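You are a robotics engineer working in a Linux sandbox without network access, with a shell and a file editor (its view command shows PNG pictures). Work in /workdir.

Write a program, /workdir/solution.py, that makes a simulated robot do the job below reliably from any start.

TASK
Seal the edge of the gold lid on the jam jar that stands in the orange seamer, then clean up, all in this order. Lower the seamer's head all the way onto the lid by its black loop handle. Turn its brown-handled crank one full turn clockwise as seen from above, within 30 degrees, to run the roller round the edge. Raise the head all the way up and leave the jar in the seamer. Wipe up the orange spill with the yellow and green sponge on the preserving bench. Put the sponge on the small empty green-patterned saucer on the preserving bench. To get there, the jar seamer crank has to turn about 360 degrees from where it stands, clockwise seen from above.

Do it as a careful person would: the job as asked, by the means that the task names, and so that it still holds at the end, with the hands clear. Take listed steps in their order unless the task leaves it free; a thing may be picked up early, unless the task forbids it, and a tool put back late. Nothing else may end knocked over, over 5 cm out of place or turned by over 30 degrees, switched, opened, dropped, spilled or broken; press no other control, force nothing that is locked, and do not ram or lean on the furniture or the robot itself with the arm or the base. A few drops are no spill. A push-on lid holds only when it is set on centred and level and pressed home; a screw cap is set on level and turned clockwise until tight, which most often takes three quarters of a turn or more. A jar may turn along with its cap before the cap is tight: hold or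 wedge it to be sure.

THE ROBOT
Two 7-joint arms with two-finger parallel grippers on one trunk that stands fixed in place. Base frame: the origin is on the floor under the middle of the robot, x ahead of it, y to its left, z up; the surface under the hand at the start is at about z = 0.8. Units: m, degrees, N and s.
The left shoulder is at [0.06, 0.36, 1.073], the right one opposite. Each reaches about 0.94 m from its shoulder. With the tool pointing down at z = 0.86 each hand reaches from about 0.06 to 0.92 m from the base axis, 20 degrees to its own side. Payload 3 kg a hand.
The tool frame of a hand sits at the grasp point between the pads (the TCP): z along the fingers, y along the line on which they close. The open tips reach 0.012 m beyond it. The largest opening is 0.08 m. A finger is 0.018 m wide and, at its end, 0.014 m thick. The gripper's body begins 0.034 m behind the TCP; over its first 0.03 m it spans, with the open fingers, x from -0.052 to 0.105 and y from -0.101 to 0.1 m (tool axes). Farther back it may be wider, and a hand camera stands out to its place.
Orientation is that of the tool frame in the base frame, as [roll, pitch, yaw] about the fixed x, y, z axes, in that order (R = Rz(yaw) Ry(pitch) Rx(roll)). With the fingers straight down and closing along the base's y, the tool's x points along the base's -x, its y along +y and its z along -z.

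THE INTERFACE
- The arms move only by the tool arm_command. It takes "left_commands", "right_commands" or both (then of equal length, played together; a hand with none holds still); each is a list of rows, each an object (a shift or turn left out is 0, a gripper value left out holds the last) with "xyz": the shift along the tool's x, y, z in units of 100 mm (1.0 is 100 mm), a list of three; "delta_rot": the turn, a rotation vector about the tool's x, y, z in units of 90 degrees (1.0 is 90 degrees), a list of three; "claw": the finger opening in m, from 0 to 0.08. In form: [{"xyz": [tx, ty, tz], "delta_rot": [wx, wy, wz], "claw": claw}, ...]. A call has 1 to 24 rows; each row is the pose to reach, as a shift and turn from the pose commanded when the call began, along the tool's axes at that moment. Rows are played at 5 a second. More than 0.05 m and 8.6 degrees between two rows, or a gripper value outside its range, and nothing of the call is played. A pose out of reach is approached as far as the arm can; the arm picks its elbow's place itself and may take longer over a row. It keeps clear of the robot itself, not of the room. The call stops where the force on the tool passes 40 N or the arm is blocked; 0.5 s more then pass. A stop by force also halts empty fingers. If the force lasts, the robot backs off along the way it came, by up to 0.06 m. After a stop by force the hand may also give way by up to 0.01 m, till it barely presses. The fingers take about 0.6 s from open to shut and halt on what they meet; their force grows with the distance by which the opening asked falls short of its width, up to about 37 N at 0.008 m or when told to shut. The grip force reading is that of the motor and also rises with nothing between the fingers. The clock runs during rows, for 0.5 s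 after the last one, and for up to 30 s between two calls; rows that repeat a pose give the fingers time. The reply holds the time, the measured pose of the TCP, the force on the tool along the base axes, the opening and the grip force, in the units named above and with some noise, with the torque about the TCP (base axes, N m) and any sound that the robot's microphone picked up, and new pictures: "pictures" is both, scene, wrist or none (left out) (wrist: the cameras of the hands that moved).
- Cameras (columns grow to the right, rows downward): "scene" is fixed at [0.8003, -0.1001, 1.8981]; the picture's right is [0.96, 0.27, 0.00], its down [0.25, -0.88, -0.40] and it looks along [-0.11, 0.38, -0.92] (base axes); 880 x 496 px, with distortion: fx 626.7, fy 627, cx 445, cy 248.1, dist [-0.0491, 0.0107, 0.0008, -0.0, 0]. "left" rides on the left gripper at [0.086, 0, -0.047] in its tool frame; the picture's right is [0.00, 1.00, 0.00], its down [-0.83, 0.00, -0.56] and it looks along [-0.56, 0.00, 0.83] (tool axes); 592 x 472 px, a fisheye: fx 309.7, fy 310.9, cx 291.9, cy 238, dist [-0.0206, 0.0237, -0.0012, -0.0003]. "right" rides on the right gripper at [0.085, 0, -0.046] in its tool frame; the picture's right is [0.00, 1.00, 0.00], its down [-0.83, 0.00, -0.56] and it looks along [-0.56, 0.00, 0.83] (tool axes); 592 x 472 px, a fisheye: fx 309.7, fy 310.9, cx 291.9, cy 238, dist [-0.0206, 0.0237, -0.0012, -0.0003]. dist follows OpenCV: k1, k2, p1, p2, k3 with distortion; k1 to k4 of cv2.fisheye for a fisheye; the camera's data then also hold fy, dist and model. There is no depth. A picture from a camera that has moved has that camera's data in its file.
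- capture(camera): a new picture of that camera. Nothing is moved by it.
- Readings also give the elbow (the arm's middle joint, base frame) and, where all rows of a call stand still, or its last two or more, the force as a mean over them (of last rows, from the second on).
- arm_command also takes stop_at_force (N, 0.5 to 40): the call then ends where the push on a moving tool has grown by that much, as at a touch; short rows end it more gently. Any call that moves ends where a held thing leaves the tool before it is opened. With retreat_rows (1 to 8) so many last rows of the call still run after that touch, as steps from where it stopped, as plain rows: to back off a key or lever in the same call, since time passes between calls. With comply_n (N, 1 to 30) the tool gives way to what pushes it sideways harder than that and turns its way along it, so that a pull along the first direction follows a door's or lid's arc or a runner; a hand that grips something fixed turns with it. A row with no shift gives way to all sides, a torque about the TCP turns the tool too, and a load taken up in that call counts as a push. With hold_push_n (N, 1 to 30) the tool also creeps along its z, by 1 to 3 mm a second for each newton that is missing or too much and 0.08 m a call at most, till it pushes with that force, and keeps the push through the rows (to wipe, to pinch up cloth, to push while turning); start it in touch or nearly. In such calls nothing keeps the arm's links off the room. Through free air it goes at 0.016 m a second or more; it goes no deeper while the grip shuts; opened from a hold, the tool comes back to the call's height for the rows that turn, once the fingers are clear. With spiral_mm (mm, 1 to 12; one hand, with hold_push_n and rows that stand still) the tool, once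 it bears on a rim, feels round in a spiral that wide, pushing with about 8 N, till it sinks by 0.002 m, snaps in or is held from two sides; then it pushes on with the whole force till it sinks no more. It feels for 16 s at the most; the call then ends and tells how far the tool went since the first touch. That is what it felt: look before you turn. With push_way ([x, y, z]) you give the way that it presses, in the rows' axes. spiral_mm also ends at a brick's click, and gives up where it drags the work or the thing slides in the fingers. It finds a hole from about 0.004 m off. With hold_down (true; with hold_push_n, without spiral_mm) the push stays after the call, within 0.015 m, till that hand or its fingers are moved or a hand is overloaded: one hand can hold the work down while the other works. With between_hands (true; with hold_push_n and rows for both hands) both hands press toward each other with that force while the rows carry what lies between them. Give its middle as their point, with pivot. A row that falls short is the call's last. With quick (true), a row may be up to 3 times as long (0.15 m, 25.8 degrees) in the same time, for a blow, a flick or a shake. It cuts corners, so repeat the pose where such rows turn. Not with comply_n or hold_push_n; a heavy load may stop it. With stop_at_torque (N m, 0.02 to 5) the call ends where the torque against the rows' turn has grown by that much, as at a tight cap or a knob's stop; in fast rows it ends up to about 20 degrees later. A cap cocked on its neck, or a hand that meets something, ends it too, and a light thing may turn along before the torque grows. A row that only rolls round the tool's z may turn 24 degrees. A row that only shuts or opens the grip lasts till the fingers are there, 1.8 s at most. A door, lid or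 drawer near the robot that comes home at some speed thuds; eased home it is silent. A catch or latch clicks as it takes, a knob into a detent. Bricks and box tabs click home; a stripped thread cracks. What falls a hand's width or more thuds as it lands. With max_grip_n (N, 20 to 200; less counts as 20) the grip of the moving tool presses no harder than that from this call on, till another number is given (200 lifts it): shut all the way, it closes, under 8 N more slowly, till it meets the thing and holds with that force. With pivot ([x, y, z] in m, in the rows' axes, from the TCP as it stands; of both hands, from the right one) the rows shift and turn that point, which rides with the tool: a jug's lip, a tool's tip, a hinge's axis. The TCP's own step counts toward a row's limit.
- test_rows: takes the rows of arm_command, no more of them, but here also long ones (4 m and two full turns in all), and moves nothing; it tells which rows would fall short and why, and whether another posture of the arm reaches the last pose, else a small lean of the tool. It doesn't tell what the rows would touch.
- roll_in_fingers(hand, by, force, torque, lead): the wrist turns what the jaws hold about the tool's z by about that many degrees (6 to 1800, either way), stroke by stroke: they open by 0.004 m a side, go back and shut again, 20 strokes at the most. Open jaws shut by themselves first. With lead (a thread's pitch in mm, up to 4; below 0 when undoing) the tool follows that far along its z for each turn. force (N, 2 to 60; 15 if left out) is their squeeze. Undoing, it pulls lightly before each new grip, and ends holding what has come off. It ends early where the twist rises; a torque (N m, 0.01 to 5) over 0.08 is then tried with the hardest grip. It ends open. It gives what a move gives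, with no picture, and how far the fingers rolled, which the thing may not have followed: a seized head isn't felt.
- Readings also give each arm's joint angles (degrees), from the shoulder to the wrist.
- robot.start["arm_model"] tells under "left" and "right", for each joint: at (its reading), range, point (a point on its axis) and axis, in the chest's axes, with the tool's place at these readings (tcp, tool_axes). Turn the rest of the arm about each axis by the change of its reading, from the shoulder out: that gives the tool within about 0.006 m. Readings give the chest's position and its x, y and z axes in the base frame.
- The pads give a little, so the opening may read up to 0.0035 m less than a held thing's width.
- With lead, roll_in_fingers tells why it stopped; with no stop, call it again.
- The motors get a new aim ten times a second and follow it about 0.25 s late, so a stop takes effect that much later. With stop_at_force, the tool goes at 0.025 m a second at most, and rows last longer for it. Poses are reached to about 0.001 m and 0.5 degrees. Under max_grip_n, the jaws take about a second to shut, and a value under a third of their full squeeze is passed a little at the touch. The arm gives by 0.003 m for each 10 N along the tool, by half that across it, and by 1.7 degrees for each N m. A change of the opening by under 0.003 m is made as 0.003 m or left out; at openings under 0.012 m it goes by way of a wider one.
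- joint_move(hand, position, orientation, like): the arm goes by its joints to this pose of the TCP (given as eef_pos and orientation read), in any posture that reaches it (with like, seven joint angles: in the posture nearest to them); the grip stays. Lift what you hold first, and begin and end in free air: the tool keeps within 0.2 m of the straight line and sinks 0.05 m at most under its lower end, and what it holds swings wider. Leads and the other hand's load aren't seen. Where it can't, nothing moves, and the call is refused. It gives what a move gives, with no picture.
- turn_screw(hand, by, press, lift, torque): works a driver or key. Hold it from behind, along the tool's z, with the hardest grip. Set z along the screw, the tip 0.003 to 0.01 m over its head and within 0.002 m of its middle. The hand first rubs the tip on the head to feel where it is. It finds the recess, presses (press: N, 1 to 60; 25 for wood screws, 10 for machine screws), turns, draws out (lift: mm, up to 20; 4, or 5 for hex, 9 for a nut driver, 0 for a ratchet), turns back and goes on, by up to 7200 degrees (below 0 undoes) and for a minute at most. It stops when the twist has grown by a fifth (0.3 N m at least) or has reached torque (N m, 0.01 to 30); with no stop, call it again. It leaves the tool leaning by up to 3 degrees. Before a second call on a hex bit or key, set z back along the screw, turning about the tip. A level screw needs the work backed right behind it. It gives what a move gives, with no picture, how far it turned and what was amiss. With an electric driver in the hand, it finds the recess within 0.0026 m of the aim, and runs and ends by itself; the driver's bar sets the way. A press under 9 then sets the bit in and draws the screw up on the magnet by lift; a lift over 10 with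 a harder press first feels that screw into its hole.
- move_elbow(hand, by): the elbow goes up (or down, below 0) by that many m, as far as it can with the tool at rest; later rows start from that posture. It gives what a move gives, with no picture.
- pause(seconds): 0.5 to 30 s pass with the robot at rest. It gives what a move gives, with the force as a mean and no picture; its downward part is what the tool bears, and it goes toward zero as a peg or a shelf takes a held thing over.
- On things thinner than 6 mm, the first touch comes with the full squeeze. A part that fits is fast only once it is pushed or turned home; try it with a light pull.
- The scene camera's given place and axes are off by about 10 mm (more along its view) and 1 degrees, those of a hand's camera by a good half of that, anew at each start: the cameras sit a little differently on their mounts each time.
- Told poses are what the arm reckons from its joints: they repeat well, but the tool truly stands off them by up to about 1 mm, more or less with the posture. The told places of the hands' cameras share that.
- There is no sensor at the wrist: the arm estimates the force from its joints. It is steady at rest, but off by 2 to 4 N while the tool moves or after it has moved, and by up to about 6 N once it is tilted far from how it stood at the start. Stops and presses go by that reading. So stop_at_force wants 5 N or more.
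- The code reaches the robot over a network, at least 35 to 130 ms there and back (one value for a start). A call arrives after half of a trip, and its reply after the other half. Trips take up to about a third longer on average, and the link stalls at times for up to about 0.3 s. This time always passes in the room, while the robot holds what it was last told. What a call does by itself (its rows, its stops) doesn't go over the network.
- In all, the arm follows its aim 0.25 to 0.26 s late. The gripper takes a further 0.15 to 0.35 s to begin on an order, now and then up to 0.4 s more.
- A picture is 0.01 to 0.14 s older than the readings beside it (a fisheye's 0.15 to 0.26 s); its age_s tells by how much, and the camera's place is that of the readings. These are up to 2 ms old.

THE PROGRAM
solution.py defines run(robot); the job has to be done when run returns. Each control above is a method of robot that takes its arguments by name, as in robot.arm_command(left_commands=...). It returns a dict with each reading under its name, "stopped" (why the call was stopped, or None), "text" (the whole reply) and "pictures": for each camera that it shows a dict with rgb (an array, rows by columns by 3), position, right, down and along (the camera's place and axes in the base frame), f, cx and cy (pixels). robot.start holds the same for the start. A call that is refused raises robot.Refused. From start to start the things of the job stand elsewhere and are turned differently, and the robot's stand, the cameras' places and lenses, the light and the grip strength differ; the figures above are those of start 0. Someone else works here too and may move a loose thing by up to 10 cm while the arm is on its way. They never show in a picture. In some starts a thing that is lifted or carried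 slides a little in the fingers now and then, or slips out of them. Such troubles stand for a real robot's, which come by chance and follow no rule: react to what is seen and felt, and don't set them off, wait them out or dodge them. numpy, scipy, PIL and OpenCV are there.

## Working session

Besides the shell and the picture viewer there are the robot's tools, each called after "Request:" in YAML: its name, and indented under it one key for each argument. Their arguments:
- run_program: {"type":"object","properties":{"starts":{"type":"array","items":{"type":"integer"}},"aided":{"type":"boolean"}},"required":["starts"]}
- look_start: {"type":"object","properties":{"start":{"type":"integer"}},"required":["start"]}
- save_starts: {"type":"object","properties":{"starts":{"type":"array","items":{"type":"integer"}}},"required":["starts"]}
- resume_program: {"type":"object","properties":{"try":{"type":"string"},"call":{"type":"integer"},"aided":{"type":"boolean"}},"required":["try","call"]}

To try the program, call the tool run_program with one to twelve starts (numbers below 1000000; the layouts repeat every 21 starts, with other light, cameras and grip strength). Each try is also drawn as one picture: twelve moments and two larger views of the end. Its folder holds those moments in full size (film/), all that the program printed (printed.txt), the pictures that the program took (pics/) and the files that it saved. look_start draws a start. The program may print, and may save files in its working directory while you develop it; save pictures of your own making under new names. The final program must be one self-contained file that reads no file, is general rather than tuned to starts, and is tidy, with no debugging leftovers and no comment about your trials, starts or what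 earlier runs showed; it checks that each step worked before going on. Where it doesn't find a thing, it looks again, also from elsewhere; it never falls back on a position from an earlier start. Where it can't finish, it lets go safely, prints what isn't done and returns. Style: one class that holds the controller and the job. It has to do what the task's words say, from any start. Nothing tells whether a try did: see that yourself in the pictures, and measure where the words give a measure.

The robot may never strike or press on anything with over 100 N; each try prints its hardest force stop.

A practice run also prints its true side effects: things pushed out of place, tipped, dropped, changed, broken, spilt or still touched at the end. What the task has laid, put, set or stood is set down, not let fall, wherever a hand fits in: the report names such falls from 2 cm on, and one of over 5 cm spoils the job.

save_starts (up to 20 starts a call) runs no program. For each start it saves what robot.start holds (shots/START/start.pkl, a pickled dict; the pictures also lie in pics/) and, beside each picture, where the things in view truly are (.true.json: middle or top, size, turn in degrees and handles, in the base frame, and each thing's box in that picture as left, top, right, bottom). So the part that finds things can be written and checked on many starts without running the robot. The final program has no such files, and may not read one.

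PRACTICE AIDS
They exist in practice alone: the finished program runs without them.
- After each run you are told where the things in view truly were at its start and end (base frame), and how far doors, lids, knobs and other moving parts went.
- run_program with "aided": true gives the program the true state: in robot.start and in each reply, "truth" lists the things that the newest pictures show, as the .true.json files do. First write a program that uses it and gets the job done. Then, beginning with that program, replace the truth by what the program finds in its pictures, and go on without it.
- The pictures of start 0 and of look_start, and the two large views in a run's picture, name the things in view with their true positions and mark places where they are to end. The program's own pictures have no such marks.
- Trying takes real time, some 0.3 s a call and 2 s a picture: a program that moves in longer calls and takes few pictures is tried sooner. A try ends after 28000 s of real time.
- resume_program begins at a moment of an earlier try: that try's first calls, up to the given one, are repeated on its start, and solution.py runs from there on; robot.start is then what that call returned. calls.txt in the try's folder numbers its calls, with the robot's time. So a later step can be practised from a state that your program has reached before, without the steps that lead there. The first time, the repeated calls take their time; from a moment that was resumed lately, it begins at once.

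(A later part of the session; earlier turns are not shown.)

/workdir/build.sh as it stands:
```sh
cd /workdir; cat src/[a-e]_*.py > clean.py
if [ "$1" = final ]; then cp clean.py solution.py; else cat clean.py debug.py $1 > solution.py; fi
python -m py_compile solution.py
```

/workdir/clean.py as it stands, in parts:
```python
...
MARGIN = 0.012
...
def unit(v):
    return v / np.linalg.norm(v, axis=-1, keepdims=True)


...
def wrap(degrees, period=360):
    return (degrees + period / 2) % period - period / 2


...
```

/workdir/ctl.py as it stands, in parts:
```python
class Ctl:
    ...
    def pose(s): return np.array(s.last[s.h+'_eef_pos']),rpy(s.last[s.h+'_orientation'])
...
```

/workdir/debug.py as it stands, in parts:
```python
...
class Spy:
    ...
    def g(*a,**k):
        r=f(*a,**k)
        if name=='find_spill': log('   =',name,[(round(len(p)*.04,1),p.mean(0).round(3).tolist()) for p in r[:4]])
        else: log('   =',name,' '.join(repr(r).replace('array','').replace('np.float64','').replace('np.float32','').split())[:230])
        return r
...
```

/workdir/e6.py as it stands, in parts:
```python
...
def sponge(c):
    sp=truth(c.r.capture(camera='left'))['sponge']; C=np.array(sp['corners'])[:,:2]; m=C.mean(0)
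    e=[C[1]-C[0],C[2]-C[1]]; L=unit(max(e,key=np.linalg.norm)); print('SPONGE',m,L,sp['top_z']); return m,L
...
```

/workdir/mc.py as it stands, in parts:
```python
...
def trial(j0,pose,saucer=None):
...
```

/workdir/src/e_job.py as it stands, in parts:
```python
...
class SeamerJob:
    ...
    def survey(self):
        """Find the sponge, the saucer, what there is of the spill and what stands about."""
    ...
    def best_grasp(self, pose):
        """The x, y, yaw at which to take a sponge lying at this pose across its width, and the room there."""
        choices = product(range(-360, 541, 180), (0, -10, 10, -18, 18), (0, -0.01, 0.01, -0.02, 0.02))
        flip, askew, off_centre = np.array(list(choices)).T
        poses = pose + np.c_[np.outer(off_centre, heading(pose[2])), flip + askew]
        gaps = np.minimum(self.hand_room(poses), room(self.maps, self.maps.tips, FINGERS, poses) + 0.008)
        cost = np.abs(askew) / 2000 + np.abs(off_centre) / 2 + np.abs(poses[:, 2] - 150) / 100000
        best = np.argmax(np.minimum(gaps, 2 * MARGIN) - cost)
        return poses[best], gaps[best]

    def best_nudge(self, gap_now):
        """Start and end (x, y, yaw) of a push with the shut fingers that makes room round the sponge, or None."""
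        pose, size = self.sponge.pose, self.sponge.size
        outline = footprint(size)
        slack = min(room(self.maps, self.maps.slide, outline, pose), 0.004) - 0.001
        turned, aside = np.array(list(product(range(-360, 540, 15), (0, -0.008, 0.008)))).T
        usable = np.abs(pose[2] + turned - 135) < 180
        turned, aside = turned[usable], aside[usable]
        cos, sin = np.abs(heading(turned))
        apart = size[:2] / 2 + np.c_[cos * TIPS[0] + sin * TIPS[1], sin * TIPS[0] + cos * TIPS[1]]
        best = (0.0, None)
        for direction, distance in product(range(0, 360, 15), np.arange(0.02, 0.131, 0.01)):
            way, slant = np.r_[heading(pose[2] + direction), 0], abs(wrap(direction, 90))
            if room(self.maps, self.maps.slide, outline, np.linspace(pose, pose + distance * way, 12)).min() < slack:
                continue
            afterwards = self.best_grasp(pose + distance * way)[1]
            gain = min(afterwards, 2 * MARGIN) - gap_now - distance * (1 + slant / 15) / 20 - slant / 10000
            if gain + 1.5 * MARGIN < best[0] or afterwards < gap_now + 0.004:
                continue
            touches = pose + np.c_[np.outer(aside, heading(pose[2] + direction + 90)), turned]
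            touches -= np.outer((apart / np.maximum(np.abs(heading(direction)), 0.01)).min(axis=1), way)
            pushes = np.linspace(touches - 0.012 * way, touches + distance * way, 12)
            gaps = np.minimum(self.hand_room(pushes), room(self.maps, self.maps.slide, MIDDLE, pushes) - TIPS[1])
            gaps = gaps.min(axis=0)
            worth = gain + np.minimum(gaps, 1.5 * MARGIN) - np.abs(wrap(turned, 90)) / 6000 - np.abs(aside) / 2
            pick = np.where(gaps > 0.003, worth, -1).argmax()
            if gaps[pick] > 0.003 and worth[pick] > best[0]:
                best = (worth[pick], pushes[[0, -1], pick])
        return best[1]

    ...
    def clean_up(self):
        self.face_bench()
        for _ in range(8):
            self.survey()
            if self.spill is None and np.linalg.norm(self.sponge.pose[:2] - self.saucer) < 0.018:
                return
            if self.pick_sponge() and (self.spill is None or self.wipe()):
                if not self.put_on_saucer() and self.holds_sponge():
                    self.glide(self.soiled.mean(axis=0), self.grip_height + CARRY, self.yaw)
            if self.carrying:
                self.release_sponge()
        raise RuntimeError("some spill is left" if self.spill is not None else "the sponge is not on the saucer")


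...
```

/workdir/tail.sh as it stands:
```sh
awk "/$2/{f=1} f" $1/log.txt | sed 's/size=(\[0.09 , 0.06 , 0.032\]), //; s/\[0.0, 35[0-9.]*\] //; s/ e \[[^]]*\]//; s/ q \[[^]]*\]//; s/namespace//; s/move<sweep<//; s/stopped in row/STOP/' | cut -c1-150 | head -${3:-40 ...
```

View /workdir/runs/019_start118/film.png

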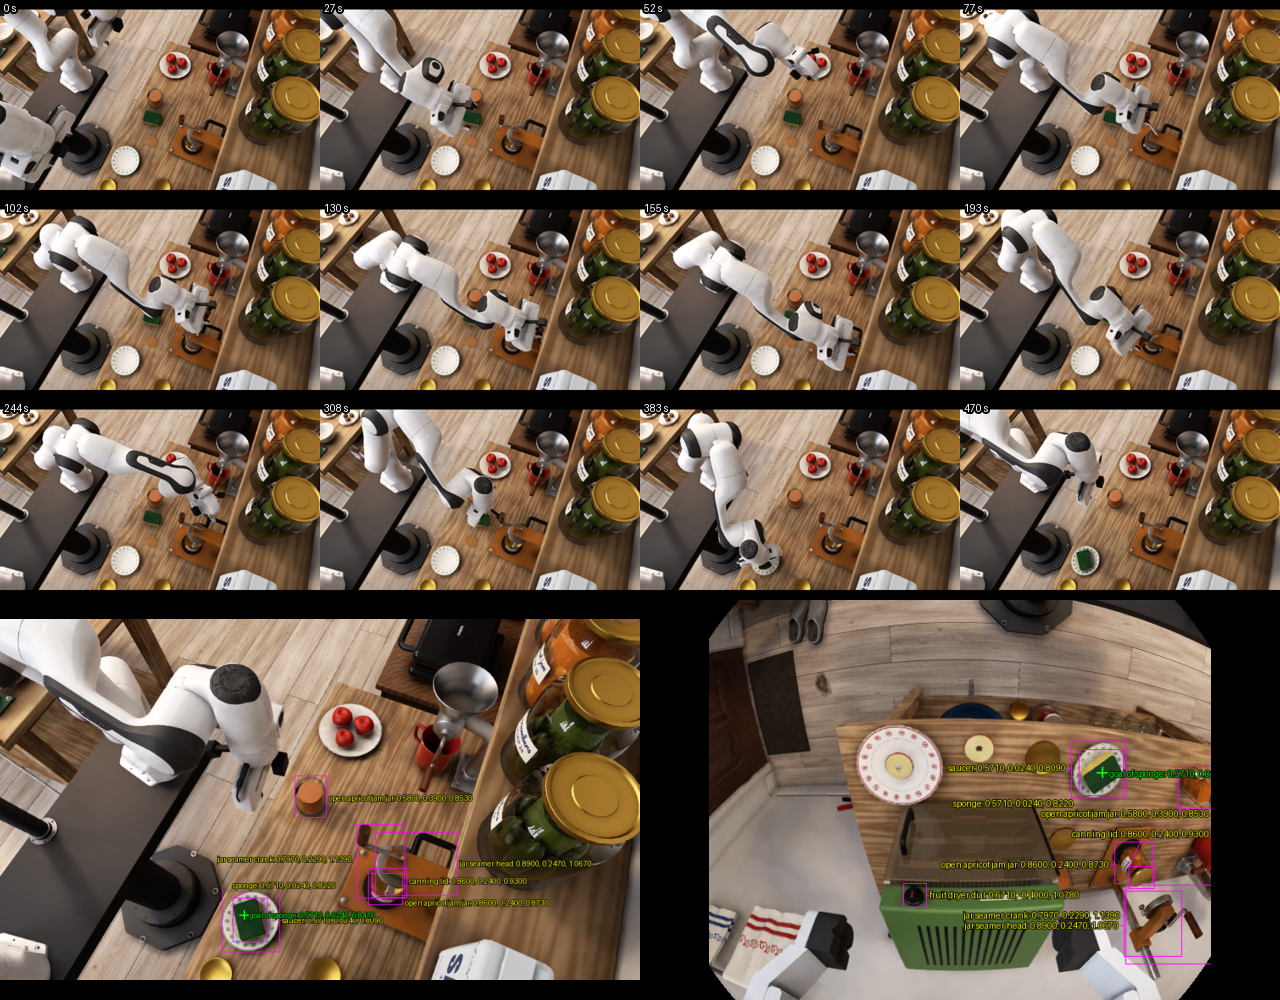

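```bash
cd /workdir; ls runs/019_start118 runs/019_start118/pics | head -60; grep -n -v arm_command runs/019_start118/calls.txt | grep -v pause | tr '\n' ';'; echo; grep -v arm_command runs/019_start114/calls.txt | grep -v pause | tr '\n' ';'
```

```text
runs/019_start118:
calls.txt
film
film.png
pics
printed.txt
solution.py

runs/019_start118/pics:
000_left.json
000_left.png
000_right.json
000_right.png
000_scene.json
000_scene.png
005_left.json
005_left.png
009_left.json
009_left.png
013_left.json
013_left.png
016_left.json
016_left.png
020_left.json
020_left.png
025_left.json
025_left.png
036_left.json
036_left.png
142_left.json
142_left.png
145_left.json
145_left.png
150_left.json
150_left.png
164_left.json
164_left.png
171_left.json
171_left.png
174_left.json
174_left.png
177_left.json
177_left.png
182_left.json
182_left.png
192_left.json
192_left.png
197_left.json
197_left.png
215_left.json
215_left.png
218_left.json
218_left.png
221_left.json
221_left.png
226_left.json
226_left.png
229_left.json
229_left.png
236_left.json
4:4 7.1 s capture;7:7 11.6 s capture;10:10 17.1 s capture;13:13 19.9 s capture;16:16 28.0 s capture;20:20 34.4 s capture;29:29 49.7 s capture;113:113 223.9 s capture;116:116 226.7 s capture;120:120 233.9 s capture;133:133 254.5 s capture;136:136 260.3 s joint_move;139:139 262.6 s capture;142:142 267.2 s capture;145:145 271.9 s capture;149:149 281.4 s capture;158:158 306.7 s capture;162:162 312.7 s capture;178:178 346.9 s capture;181:181 351.6 s capture;184:184 356.6 s capture;188:188 364.1 s capture;191:191 369.2 s capture;197:197 382.9 s capture;204:204 394.9 s capture;207:207 399.6 s capture;210:210 404.4 s capture;214:214 412.8 s capture;217:217 417.6 s capture;232:232 443.5 s capture;235:235 448.7 s capture;242:242 460.7 s capture;245:245 465.6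 s capture;248:248 470.5 s capture;
4 7.2 s capture;7 11.7 s capture;10 17.1 s capture;13 20.0 s capture;16 28.2 s capture;20 34.5 s capture;29 49.1 s capture;113 207.2 s capture;116 210.1 s capture;120 217.2 s capture;134 238.3 s capture;137 245.3 s joint_move;140 247.7 s capture;143 252.4 s capture;146 257.2 s capture;150 265.0 s capture;154 271.1 s capture;171 303.1 s capture;174 308.2 s capture;181 320.1 s capture;184 324.8 s capture;187 329.7 s capture;
```

```bash
cd /workdir && python - <<'E'
from PIL import Image,ImageDraw
import glob
fs=sorted(glob.glob('runs/019_start118/pics/*_left.png'))
print([f[-12:-9] for f in fs])
fs=fs[12:]
W,H=444,354
im=Image.new('RGB',(W*4,H*((len(fs)+3)//4)))
for i,f in enumerate(fs):
    p=Image.open(f).convert('RGB').resize((W,H)); ImageDraw.Draw(p).text((5,5),f[-12:-9],fill=(255,255,0)); im.paste(p,(i%4*W,i//4*H))
im.crop((0,0,W*4,H*5)).save('v/a.png')
E
awk '{print $1,$2}' runs/019_start118/calls.txt | awk 'NR>1{d=$2-p; printf "%s:%.1f ",$1,d} {p=$2}' | fold -w 200
```

```text
['000', '005', '009', '013', '016', '020', '025', '036', '142', '145', '150', '164', '171', '174', '177', '182', '192', '197', '215', '218', '221', '226', '229', '236', '243', '246', '250', '254', '257', '273', '277', '284', '287', '290']
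2:3.4 3:1.1 4:0.0 5:3.4 6:1.1 7:0.0 8:4.2 9:1.0 10:0.3 11:1.7 12:1.1 13:0.0 14:7.0 15:1.1 16:0.0 17:3.5 18:1.8 19:1.1 20:0.0 21:1.6 22:2.0 23:1.9 24:4.0 25:2.0 26:1.5 27:1.2 28:1.0 29:0.1 30:2.2 31:3.
6 32:3.4 33:1.3 34:2.2 35:2.0 36:2.1 37:1.7 38:2.7 39:2.0 40:2.0 41:1.8 42:2.3 43:2.0 44:1.9 45:1.8 46:2.6 47:2.0 48:2.0 49:1.9 50:2.8 51:2.0 52:2.0 53:1.9 54:2.3 55:2.2 56:2.4 57:2.5 58:2.4 59:1.9 60
:2.7 61:1.8 62:2.1 63:2.0 64:2.0 65:1.7 66:2.4 67:1.9 68:2.2 69:1.9 70:2.7 71:1.9 72:2.0 73:1.7 74:2.2 75:2.0 76:2.1 77:1.9 78:2.7 79:1.9 80:2.0 81:1.7 82:2.8 83:1.9 84:2.0 85:1.9 86:2.9 87:1.9 88:2.0
 89:1.8 90:2.8 91:2.0 92:2.0 93:1.7 94:2.7 95:1.9 96:2.0 97:1.8 98:2.6 99:2.0 100:1.9 101:1.8 102:2.6 103:2.0 104:2.0 105:1.5 106:2.7 107:1.9 108:2.0 109:1.1 110:1.9 111:1.6 112:1.0 113:0.1 114:1.6 11
5:1.1 116:0.1 117:3.4 118:2.7 119:1.0 120:0.1 121:1.6 122:1.9 123:2.2 124:4.9 125:0.9 126:1.0 127:0.9 128:1.0 129:2.4 130:1.6 131:1.1 132:1.1 133:0.0 134:1.8 135:3.0 136:1.0 137:1.2 138:1.0 139:0.1 14
0:3.5 141:1.0 142:0.1 143:3.6 144:1.1 145:0.0 146:4.9 147:3.5 148:1.1 149:0.0 150:6.4 151:2.6 152:1.0 153:1.7 154:4.2 155:4.1 156:4.2 157:1.0 158:0.1 159:1.0 160:3.9 161:1.1 162:0.0 163:2.9 164:4.3 16
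5:1.2 166:2.1 167:1.6 168:2.6 169:3.0 170:1.1 171:1.2 172:2.3 173:1.8 174:1.7 175:4.8 176:2.5 177:1.1 178:0.0 179:3.6 180:1.1 181:0.0 182:3.9 183:1.0 184:0.1 185:4.3 186:2.1 187:1.1 188:0.0 189:4.0 19
0:1.0 191:0.1 192:2.9 193:3.9 194:1.2 195:4.6 196:1.0 197:0.1 198:2.4 199:2.0 200:1.8 201:2.1 202:2.6 203:1.0 204:0.1 205:3.6 206:1.0 207:0.1 208:3.8 209:1.0 210:0.0 211:4.4 212:2.9 213:1.1 214:0.0 21
5:3.7 216:1.0 217:0.1 218:2.8 219:4.0 220:1.2 221:3.7 222:2.7 223:1.5 224:1.6 225:0.7 226:1.6 227:1.5 228:1.2 229:1.0 230:1.3 231:1.0 232:0.1 233:4.1 234:1.0 235:0.1 236:2.5 237:1.9 238:1.8 239:2.2 24
0:2.5 241:1.1 242:0.0 243:3.7 244:1.1 245:0.1 246:3.8 247:1.0 248:0.1 
```

View /workdir/v/a.png

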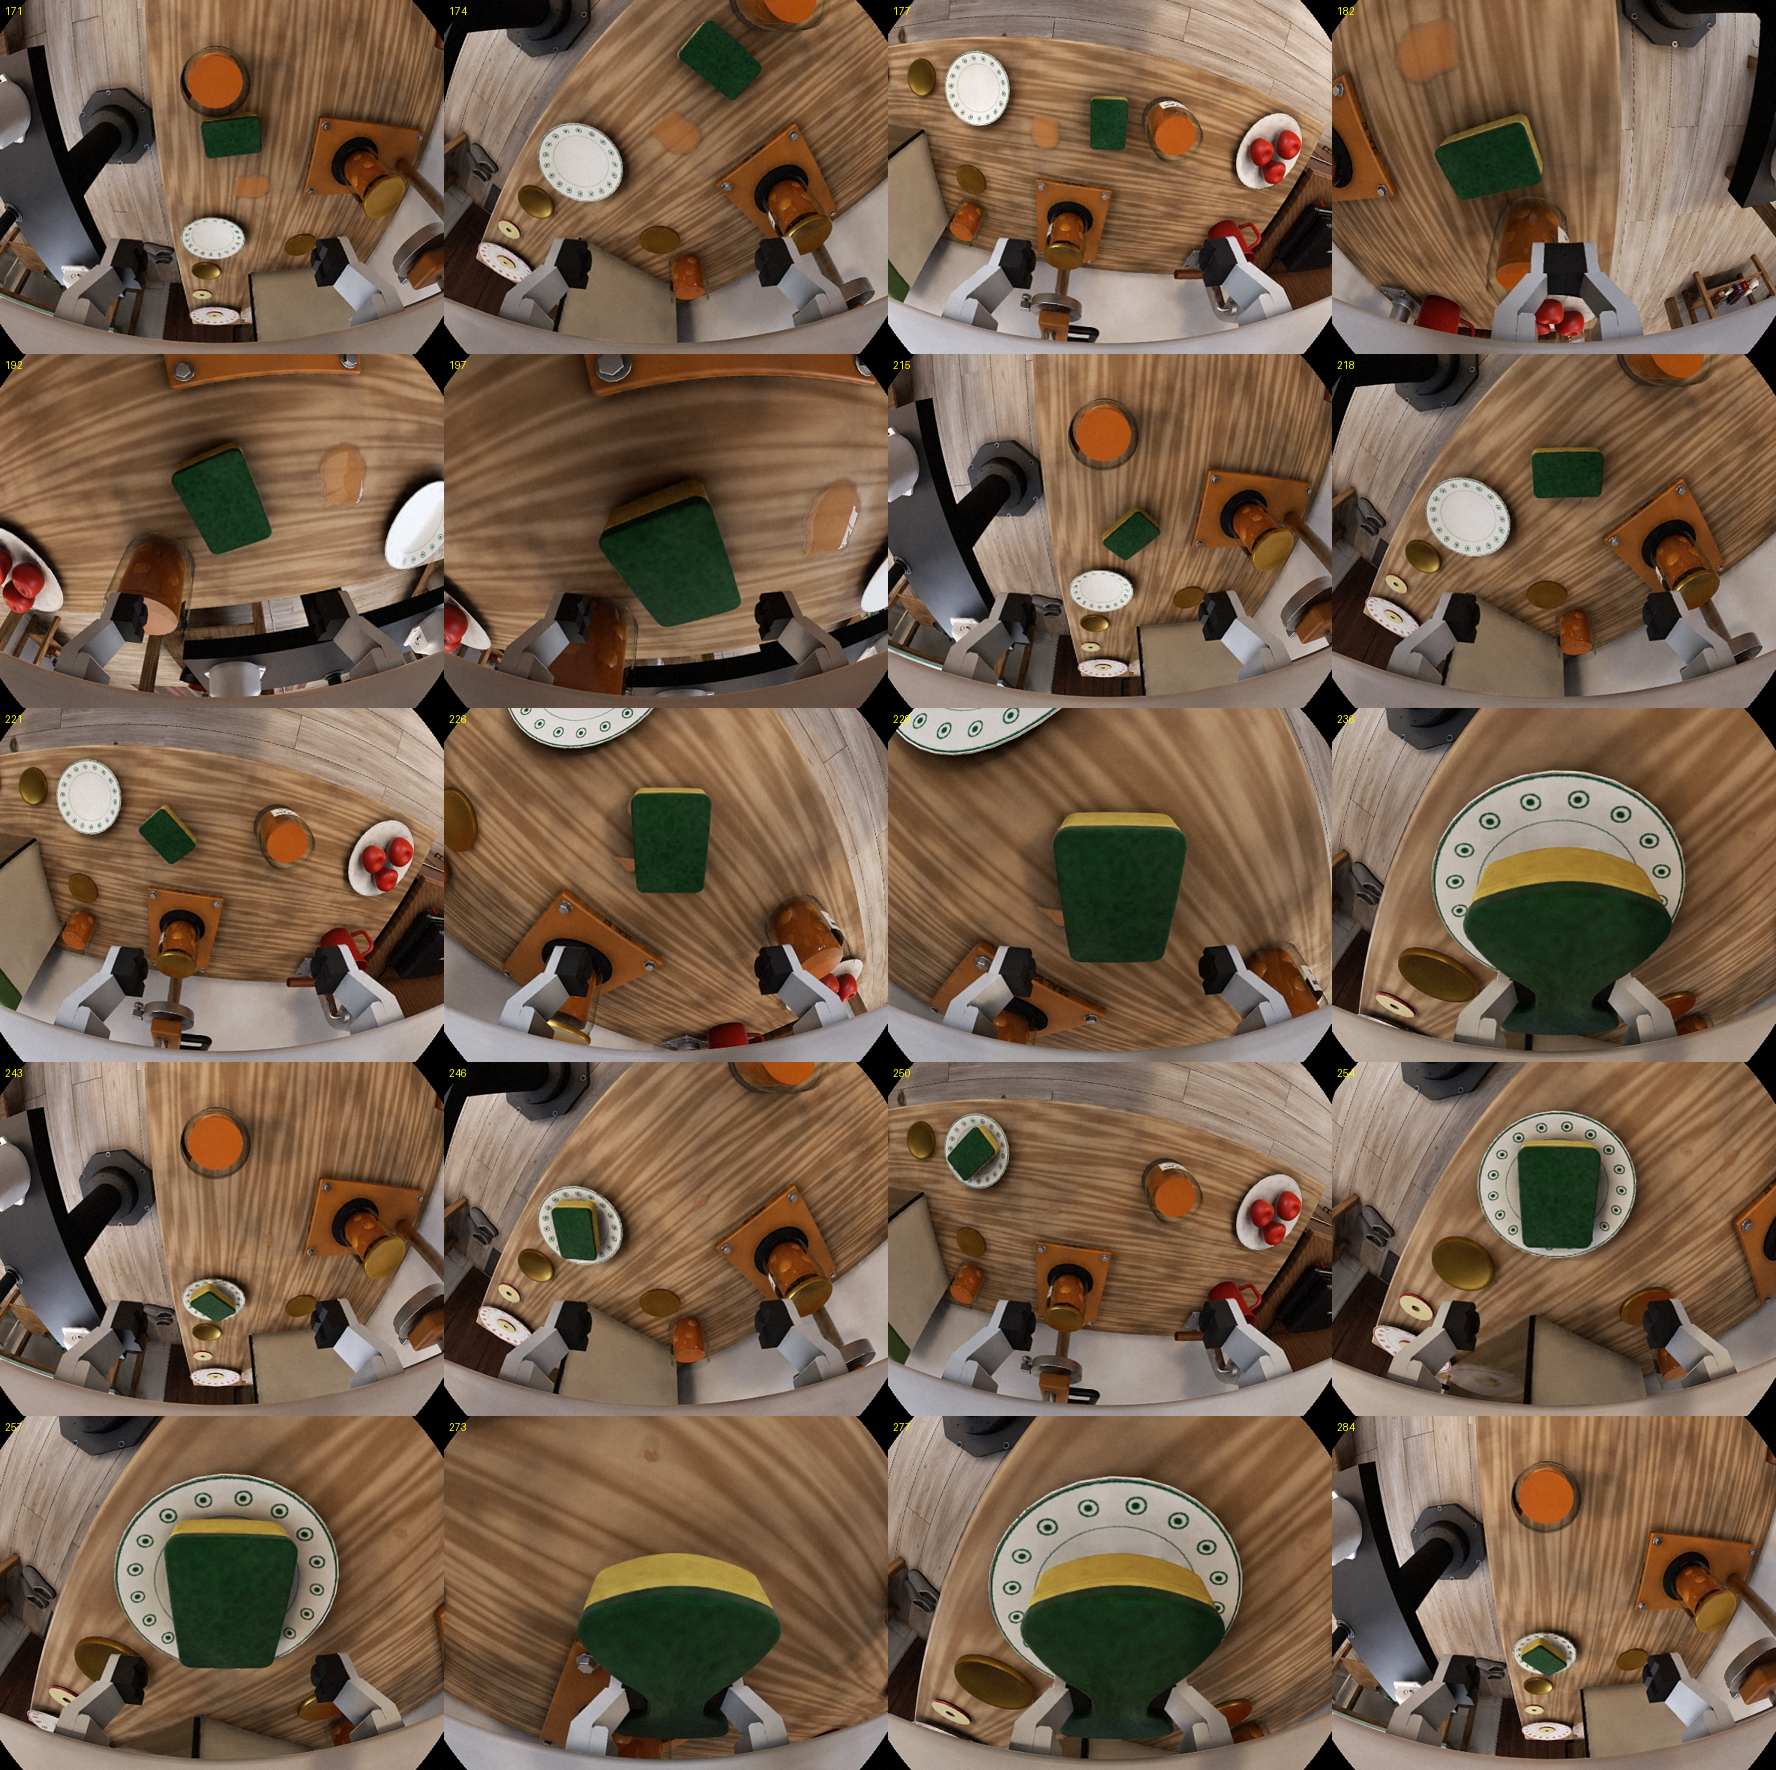

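```bash
cd /workdir && cp solution.py backup/final_v3.py && sh build.sh && python - <<'E'
from PIL import Image
fs=['192','273','257','290']
im=Image.new('RGB',(592*2,472*2))
for i,f in enumerate(fs): im.paste(Image.open(f'runs/019_start118/pics/{f}_left.png').convert('RGB'),(i%2*592,i//2*472))
im.save('v/a.png')
E
```

```text
(no output)
```

View /workdir/v/a.png

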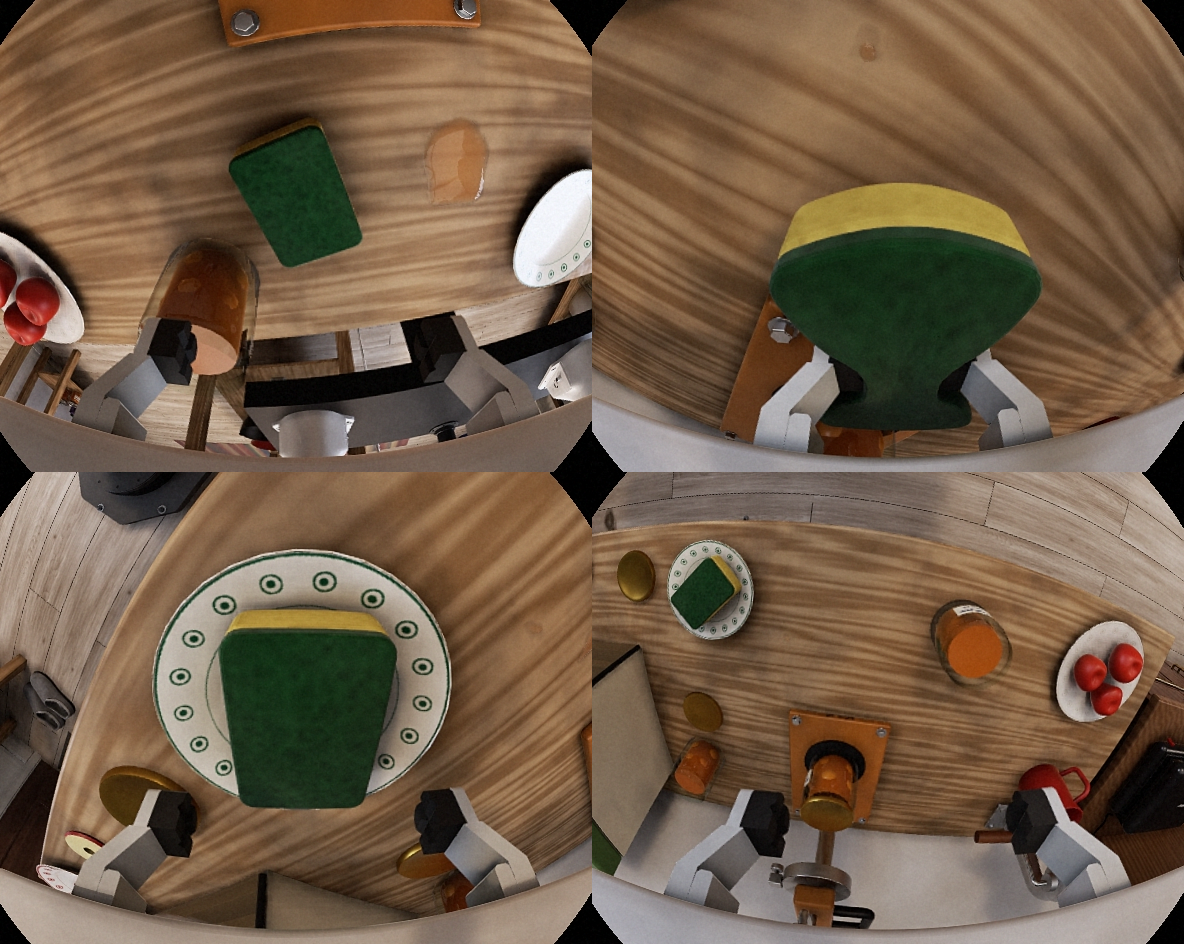

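Request:
run_program:
  starts: [118]
  aided: true

```text
start 118: the program ran to its end; ended at 372 s after 196 calls; force stops 0; side effects: none; picture: runs/020_start118/film.png
truly, at the start (base frame, m): jar seamer head middle [0.89, 0.247, 1.027], slid to 0.04 (shut 0.0, open 0.106); jar seamer crank middle [0.797, 0.233, 1.099], turned to 0.0 degrees (shut 0.0, open 360.0); sponge middle [0.606, 0.288, 0.816]; saucer middle [0.571, 0.024, 0.809], turned -175.0 degrees
truly, at the end (base frame, m): jar seamer head middle [0.89, 0.247, 1.067], slid to 0.0 (shut 0.0, open 0.106); jar seamer crank middle [0.797, 0.229, 1.139], turned to 356.4 degrees (shut 0.0, open 360.0); sponge middle [0.577, 0.026, 0.823]; saucer middle [0.571, 0.024, 0.809], turned -175.0 degrees; open apricot jam jar middle [0.58, 0.39, 0.853], turned -90.0 degrees; fruit dryer dial middle [0.671, -0.4, 1.078], turned to 0.0 degrees (shut 0.0, open 180.0); canning lid middle [0.86, 0.24, 0.93], turned 0.0 degrees; open apricot jam jar middle [0.86, 0.24, 0.873], turned 0.0 degrees
truly, parts that move: jar seamer head slides from 0 (shut) to 106 (open) mm: 40 at the start, -0 to 104.2 on the way, 0 at the end; jar seamer crank turns from 0 (shut) to 360 (open) degrees: 0 at the start, -1.1 to 356.4 on the way, 356.4 at the end; fruit dryer dial turns from 0 (shut) to 180 (open) degrees: 0 at the start, 0 to 0 on the way, 0 at the end; tomato press crank turns from 0 (shut) to 360 (open) degrees: -0 at the start, -0 to -0 on the way, -0 at the end; fruit dryer door turns from 0 (shut) to 115 (open) degrees: 0 at the start, 0 to 0 on the way, 0 at the end; fruit dryer top tray slides from 0 (shut) to 190 (open) mm: 0 at the start, 0 to 0 on the way, 0 at the end
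The lid is sealed, the spill is wiped up and the sponge lies on the saucer.
```

```bash
cd /workdir && python scan.py runs/020_*; grep -n "" runs/020_start118/log.txt | sed -n '/best_nudge/,$p' | cut -d: -f2- | sed -E 's/ e \[.*//; s/<pick_sponge//' | cut -c1-170 | head -60; sh tail.sh runs/020_start118 'wind' 12 | cut -c1-140
```

```text
020_start118 elbow 1.2 F 27 w 0.0245 find_s5 lower_2 turn_c2 raise_2 survey6 pick_s3 wipe1 put_on1 ['w16:spo[0.606, 0.288]>[0.651, 0.299]', 'w20:spo[0.577, 0.026]>[0.577, 0.026]']
   = best_nudge ([[ 0.5355, 0.2682, 263.2017], [ 0.587 , 0.2756, 263.2017]])
   = route [([ 0.5355, 0.2682, 263.2017])]
148 move<sweep<glide<nudge_sponge t 277.2 p [0.5395, 0.2785, 0.9595] F [0.4, -0.3, -0.4] w 0.08
149 move<sweep<glide<nudge_sponge t 280.7 p [0.5356, 0.2682, 0.96] F [-0.8, 1.3, -0.7] w 0.0
151 PIC w15 look<sponge_stayed<nudge_sponge [('spo', [0.606, 0.288, 0.816]), ('sau', [0.571, 0.024, 0.809])]
   = find_sponge namespace(pose=([0.6057, 0.2873, 7.9134]), size=([0.09 , 0.06 , 0.032]), base=(0.0), fit=(0.9593587521663778))
152 feel<nudge_sponge t 288.2 p [0.5355, 0.2683, 0.8188] F [-1.2, -0.3, -0.5] w 0.0
153 feel<nudge_sponge t 290.8 p [0.5869, 0.2758, 0.8189] F [-0.2, -0.2, -1.1] w 0.0
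154 move<nudge_sponge t 291.8 p [0.5809, 0.2747, 0.819] F [0.4, 0.0, -1.6] w 0.0
155 move<sweep<nudge_sponge t 293.5 p [0.5806, 0.2744, 0.96] F [-1.8, 0.8, -1.4] w 0.0
   = route [([ 0.6651, 0.2958, -10.0866])]
156 move<sweep<glide<grasp_sponge t 297.7 p [0.6092, 0.2816, 0.9598] F [-0.2, -0.8, -0.3] w 0.08
157 move<sweep<glide<grasp_sponge t 301.8 p [0.6376, 0.2886, 0.9598] F [-0.8, 0.2, -1.1] w 0.08
158 move<sweep<glide<grasp_sponge t 306.0 p [0.6648, 0.2958, 0.9602] F [-1.2, -0.9, -0.2] w 0.08
160 PIC w16 look<sponge_stayed<grasp_sponge [('spo', [0.651, 0.299, 0.816]), ('sau', [0.571, 0.024, 0.809])]
   = find_sponge namespace(pose=([ 0.6507, 0.2978, 12.9721]), size=([0.09 , 0.06 , 0.032]), base=(0.0), fit=(0.9268117101263798))
161 move<sweep<grasp_sponge t 308.1 p [0.6708, 0.3007, 0.9599] F [-0.7, -0.2, 0.3] w 0.08
162 feel<grasp_sponge t 312.0 p [0.6706, 0.3001, 0.8773] F [-1.4, 0.5, -0.3] w 0.08
164 PIC w17 look<sponge_stayed<grasp_sponge [('spo', [0.651, 0.299, 0.816]), ('sau', [0.571, 0.024, 0.809])]
   = find_sponge namespace(pose=([ 0.6508, 0.297 , 14.4393]), size=([0.09 , 0.06 , 0.032]), base=(0.0), fit=(0.8769692423105776))
165 feel<grasp_sponge t 316.1 p [0.6704, 0.3006, 0.8216] F [-0.2, 0.4, -0.9] w 0.08
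166 grip<grasp_sponge t 320.5 p [0.6704, 0.3004, 0.8227] F [-0.4, -0.4, -0.3] w 0.0278
167 move<sweep<grasp_sponge t 321.6 p [0.6705, 0.3003, 0.8625] F [0.0, -1.1, 0.4] w 0.0245
   = plan_wipe ((27.051604781761625), [([0.6844, 0.1312]), ([0.6393, 0.2196]), ([0.6844, 0.1312]), ([0.6947, 0.1365]), ([0.6496, 0.2248]), ([0.6947, 0.1365])])
   = route [([0.6645, 0.1492, 9.9134]), ([ 0.6844, 0.1312, 27.0516])]
168 move<sweep<glide<wipe t 323.9 p [0.6647, 0.1494, 0.862] F [-0.6, 0.0, -0.5] w 0.0245
169 move<sweep<glide<wipe t 325.6 p [0.6843, 0.1316, 0.8624] F [-0.3, 0.0, -1.0] w 0.0245
170 feel<wipe t 328.4 p [0.6853, 0.1307, 0.8209] F [0.3, 0.1, 2.2] w 0.0246
171 wipe t 331.1 p [0.64, 0.2181, 0.8183] F [0.5, -2.8, 6.1] w 0.0247
172 wipe t 333.7 p [0.6838, 0.1335, 0.8179] F [-2.7, 5.0, 4.5] w 0.0248
173 wipe t 334.6 p [0.6926, 0.136, 0.8175] F [-5.6, -0.8, 6.0] w 0.0247
174 wipe t 337.2 p [0.65, 0.2227, 0.8176] F [3.1, -4.7, 7.5] w 0.0248
175 wipe t 339.8 p [0.6938, 0.1393, 0.8171] F [-3.3, 4.0, 8.3] w 0.0248
176 move<sweep<wipe t 341.0 p [0.6937, 0.1367, 0.8602] F [-0.6, -0.5, -0.9] w 0.0246
177 move<sweep<wipe t 342.0 p [0.6952, 0.1365, 0.8625] F [-0.6, -0.4, -0.7] w 0.0245
   = route [([ 0.6135, 0.1487, 27.0516])]
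178 move<sweep<glide<wipe t 343.3 p [0.6137, 0.1493, 0.8632] F [-1.1, -1.6, -1.0] w 0.0245
180 PIC w18 look<wipe [('spo', [0.597, 0.136, 0.855]), ('sau', [0.571, 0.024, 0.809])]
   = find_spill []
   = route [([ 0.559 , 0.0379, 131.6827])]
181 move<sweep<glide<put_on_saucer t 349.2 p [0.5593, 0.0384, 0.8629] F [-0.4, 1.7, 0.3] w 0.0245
183 PIC w19 look<put_on_saucer [('spo', [0.577, 0.026, 0.854]), ('sau', [0.571, 0.024, 0.809])]
   = find_saucer ([0.5729, 0.0231])
184 feel<release_sponge t 353.1 p [0.56, 0.0387, 0.8245] F [-2.0, 0.1, 1.0] w 0.0246
185 grip<release_sponge t 355.0 p [0.5589, 0.0383, 0.8239] F [-1.5, -0.3, -0.4] w 0.0745
186 move<sweep<release_sponge t 356.9 p [0.5589, 0.0386, 0.9593] F [0.0, 0.9, 0.8] w 0.0745
   = route [([ 0.5899, 0.2092, 135.1072])]
187 move<sweep<glide<survey t 358.9 p [0.5894, 0.2088, 0.9594] F [0.0, -0.3, -1.2] w 0.08
188 move<sweep<survey t 361.4 p [0.5893, 0.3586, 1.1196] F [0.2, -0.4, 0.8] w 0.08
190 PIC w20 look<survey [('spo', [0.577, 0.026, 0.823]), ('sau', [0.571, 0.024, 0.809])]
   = find_saucer ([0.5703, 0.0248])
191 move<sweep<survey t 366.1 p [0.5997, 0.1984, 1.0692] F [-0.8, -0.2, 0.9] w 0.08
193 PIC w21 look<survey [('spo', [0.577, 0.026, 0.823]), ('sau', [0.571, 0.024, 0.809])]
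   = find_saucer ([0.5706, 0.0241])
194 move<sweep<survey t 370.9 p [0.5393, 0.2784, 1.1597] F [-0.9, 0.0, -1.1] w 0.08
196 PIC w22 look<survey [('spo', [0.577, 0.026, 0.823]), ('sau', [0.571, 0.024, 0.809])]
   = find_saucer ([0.5703, 0.024 ])
   = find_sponge namespace(pose=([ 0.5748, 0.0217, 145.6117]), size=([0.09 , 0.06 , 0.032]), base=(0.007), fit=(0.874234573716439))
   = find_sponge namespace(pose=([ 0.5762, 0.0241, 146.5401]), size=([0.09 , 0.06 , 0.032]), base=(0.007), fit=(0.9315673289183223))
   = find_sponge namespace(pose=([ 0.5771, 0.0251, 146.9704]), size=([0.09 , 0.06 , 0.032]), base=(0.007), fit=(0.9674449194343966))
31 move<wind<g<turn_crank t 55.2 p [0.7268, 0.2413, 1.12] F [-1.4, -0.1, -0.6] w 0.0499 [0.1042, 0.0] 
32 feel<wind<g<turn_crank t 58.6 p [0.7744, 0.2384, 1.0692] F [0.0, -0.1, 0.8] w 0.0499 [0.1042, 0.0] 
33 move<wind<g<turn_crank t 60.1 p [0.775, 0.2379, 1.0697] F [-2.0, -0.3, -0.9] w 0.0499 [0.1042, 0.0] 
34 grip<wind<g<turn_crank t 62.4 p [0.7749, 0.2384, 1.0697] F [-2.0, -0.1, -1.0] w 0.0218 [0.1042, -1.1] 
35 wind<g<turn_crank t 64.5 p [0.7784, 0.2635, 1.0696] F [-3.8, -10.2, 0.7] w 0.0218 [0.1042, 16.1] 
36 grip<wind<g<turn_crank t 66.5 p [0.7784, 0.2634, 1.0696] F [-0.5, -1.5, 0.0] w 0.0499 [0.1042, 16.2] 
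37 move<wind<g<turn_crank t 68.2 p [0.7782, 0.263, 1.0695] F [-1.3, 1.2, -1.4] w 0.0499 [0.1042, 16.2] 
38 grip<wind<g<turn_crank t 70.4 p [0.7784, 0.2638, 1.0698] F [-2.2, 0.9, -0.5] w 0.0218 [0.1042, 16.1] 
39 wind<g<turn_crank t 72.3 p [0.7914, 0.2884, 1.0698] F [-6.8, -6.1, -0.2] w 0.0218 [0.1042, 35.1] 
40 grip<wind<g<turn_crank t 74.3 p [0.7914, 0.2883, 1.0698] F [-0.9, -1.3, -0.1] w 0.0499 [0.1042, 35.1] 
41 move<wind<g<turn_crank t 76.1 p [0.7905, 0.289, 1.0692] F [-1.4, -1.2, -1.0] w 0.0499 [0.1042, 35.1] 
42 grip<wind<g<turn_crank t 78.4 p [0.7905, 0.289, 1.0692] F [-1.6, -0.9, -0.8] w 0.0218 [0.1042, 35.2] 
```

```bash
cd /workdir && python - <<'E'
def sub(p,pairs):
    s=open(p).read()
    for a,b in pairs:
        assert s.count(a)==1,(p,a)
        s=s.replace(a,b)
    open(p,'w').write(s)
sub('src/e_job.py',[('''        cost = np.abs(askew) / 2000 + np.abs(off_centre) / 2 + np.abs(poses[:, 2] - 150) / 100000
        best = np.argmax(np.minimum(gaps, 2 * MARGIN) - cost)
        return poses[best], gaps[best]
''','''        gaps = np.minimum(gaps, np.minimum(gaps, 2 * MARGIN) * (1 - np.abs(askew) / 40 - np.abs(off_centre) / 0.05))
        best = np.argmax(gaps - np.abs(poses[:, 2] - 150) / 100000)
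        return poses[best], gaps[best]
'''),('''"""The x, y, yaw at which to take a sponge lying at this pose across its width, and the room there."""''',
'''"""Where (x, y, yaw) to take a sponge at this pose by its width, and the room there, less for a poor hold."""'''),
("min(afterwards, 2 * MARGIN) - gap_now","afterwards - gap_now")])
E
sh build.sh; cat >> mc.py <<'E'
    for d,j0 in J.items():
        r,j=trial(j0,j0.sponge.pose); g,gap=j0.best_grasp(j.sponge.pose)
        print(d[9:],r,'moved',np.round(j.sponge.pose-j0.sponge.pose,3),'askew',round(wrap(g[2]-j.sponge.pose[2],180)),'lead',round(j.lead,3),'gap',round(gap,3),'yaws',[round(b[3]) for a,b,c in j.trace if abs(a[3]-b[3])>1])
E
python mc.py 20
```

```text
start2 ok0 0.032 0.327 | start1 ok1 0.021 0.15 | start13 ok1 0.01 0.181 | start18 ok1 0.019 0.079 | start20 ok1 0.021 0.043 | start4 ok1 0.02 0.051 | start5 ok0 0.039 0.328 | start0 ok0 0.027 0.244 | start10 ok0 0.069 0.331 | start11 ok1 0.021 0.246 | start12 ok0 0.042 0.238 | start14 ok1 0.018 0.194 | start3 ok0 0.024 0.256 | start6 ok0 0.033 0.319 | start7 ok0 0.022 0.056 | start8 ok0 0.031 0.331 | start9 ok1 0.018 0.074 | Counter({'ok0': 221, 'ok1': 101, 'the hand does not fit round the sponge': 12, 'ok2': 6})
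clear [-0.0013  0.0026  0.0034  0.004   0.0041  0.0043  0.0046  0.0048  0.0055  0.0058  0.0058  0.0064] press [0.001 0.013 0.016 0.021 0.033 0.035 0.037 0.037 0.037 0.041 0.041 0.042 0.043 0.044 0.045 0.045 0.046 0.047 0.047 0.047]
start2 ok0 moved [0. 0. 0.] askew 0 lead -0.01 gap 0.019 yaws [208, 218, 213]
start1 ok1 moved [0.071 0.036 0.   ] askew 0 lead 0.0 gap 0.024 yaws [267, 22, 12, -18, 47]
start13 ok1 moved [0.089 0.013 0.   ] askew 0 lead 0.0 gap 0.023 yaws [263, 188, 142, 162]
start18 ok1 moved [-0.021 -0.087  0.   ] askew 0 lead 0.0 gap 0.024 yaws [1, 76, 56, 77]
start20 ok1 moved [0.028 0.075 0.   ] askew 0 lead 0.0 gap 0.024 yaws [-5, 85, 2, -18, 72]
start4 ok1 moved [-0.024  0.128  0.   ] askew 0 lead 0.0 gap 0.024 yaws [10, 280, 232, 222, 192, 152, 42, 72]
start5 ok0 moved [0. 0. 0.] askew 0 lead 0.0 gap 0.024 yaws [271, 242]
start0 ok0 moved [0. 0. 0.] askew 0 lead 0.0 gap 0.024 yaws [163]
start10 ok0 moved [0. 0. 0.] askew 0 lead 0.0 gap 0.024 yaws [220, 243]
start11 ok1 moved [ 0.002 -0.02   0.   ] askew 0 lead 0.0 gap 0.024 yaws [245, 155]
start12 ok0 moved [0. 0. 0.] askew 0 lead 0.0 gap 0.024 yaws [153, 168]
start14 ok1 moved [0.09  0.003 0.   ] askew 0 lead 0.0 gap 0.02 yaws [272, 182, 177]
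start3 ok0 moved [0. 0. 0.] askew 10 lead 0.0 gap 0.014 yaws [193, 203, 163, 183]
start6 ok0 moved [0. 0. 0.] askew 0 lead -0.01 gap 0.019 yaws [273, 228]
start7 ok0 moved [0. 0. 0.] askew 0 lead 0.0 gap 0.024 yaws [36, -14, 62]
start8 ok0 moved [0. 0. 0.] askew 0 lead 0.0 gap 0.024 yaws [239, 242]
start9 ok1 moved [0.056 0.057 0.   ] askew 0 lead 0.0 gap 0.023 yaws [-14, 226, 196, 166, 176, 186, 196, 176, 186, 227]
```

```bash
cd /workdir && python - <<'E'
p='src/e_job.py'; s=open(p).read()
a='''            gain = afterwards - gap_now - distance * (1 + slant / 15) / 20 - slant / 10000
'''
b='''            toward_spill = way[:2] @ unit(self.soiled.mean(axis=0) - pose[:2])
            gain = afterwards - gap_now - distance * (1.5 + slant / 15 - toward_spill / 2) / 20 - slant / 10000
'''
assert a in s
open(p,'w').write(s.replace(a,b))
E
sh build.sh; python mc.py 20 | grep -v 'ok0 moved'
```

```text
start2 ok0 0.032 0.327 | start1 ok1 0.021 0.15 | start13 ok1 0.01 0.181 | start18 ok1 0.019 0.079 | start20 ok1 0.022 0.051 | start4 ok1 0.02 0.076 | start5 ok0 0.039 0.328 | start0 ok0 0.027 0.244 | start10 ok0 0.069 0.331 | start11 ok1 0.021 0.246 | start12 ok0 0.042 0.238 | start14 ok1 0.018 0.194 | start3 ok0 0.024 0.256 | start6 ok0 0.033 0.319 | start7 ok0 0.022 0.056 | start8 ok0 0.031 0.331 | start9 ok1 0.018 0.074 | Counter({'ok0': 221, 'ok1': 101, 'the hand does not fit round the sponge': 12, 'ok2': 6})
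clear [-0.0013  0.0026  0.0034  0.004   0.0041  0.0043  0.0048  0.0055  0.0058  0.0058  0.0064  0.008 ] press [0.001 0.013 0.016 0.021 0.033 0.035 0.037 0.037 0.037 0.041 0.041 0.042 0.043 0.044 0.044 0.045 0.045 0.046 0.047 0.047]
start1 ok1 moved [0.071 0.036 0.   ] askew 0 lead 0.0 gap 0.024 yaws [267, 22, 12, -18, 47]
start13 ok1 moved [0.089 0.013 0.   ] askew 0 lead 0.0 gap 0.023 yaws [263, 188, 142, 162]
start18 ok1 moved [-0.021 -0.087  0.   ] askew 0 lead 0.0 gap 0.024 yaws [1, 76, 56, 77]
start20 ok1 moved [-0.031 -0.084  0.   ] askew 0 lead 0.0 gap 0.021 yaws [-5, 65, 85, 32, 72]
start4 ok1 moved [ 0.009 -0.049  0.   ] askew 10 lead 0.0 gap 0.015 yaws [10, 110, 82, 42, 72]
start11 ok1 moved [ 0.002 -0.02   0.   ] askew 0 lead 0.0 gap 0.024 yaws [245, 155]
start14 ok1 moved [0.09  0.003 0.   ] askew 0 lead 0.0 gap 0.02 yaws [272, 182, 177]
start9 ok1 moved [0.056 0.057 0.   ] askew 0 lead 0.0 gap 0.023 yaws [-14, 226, 196, 166, 176, 186, 196, 176, 186, 227]
```

```bash
cd /workdir && python - <<'E'
p='src/e_job.py'; s=open(p).read()
a='''            self.survey()
            if self.spill is None and np.linalg.norm(self.sponge.pose[:2] - self.saucer) < 0.018:
                return
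'''
b='''            self.survey()
            if self.spill is None and np.linalg.norm(self.sponge.pose[:2] - self.saucer) < 0.018:
                return
            if np.linalg.norm(self.sponge.pose[:2] - self.soiled.mean(axis=0)) < 0.07:
                self.spill = self.soiled  # the sponge may hide what is left
'''
assert a in s
open(p,'w').write(s.replace(a,b))
E
sh build.sh
```

```text
(no output)
```

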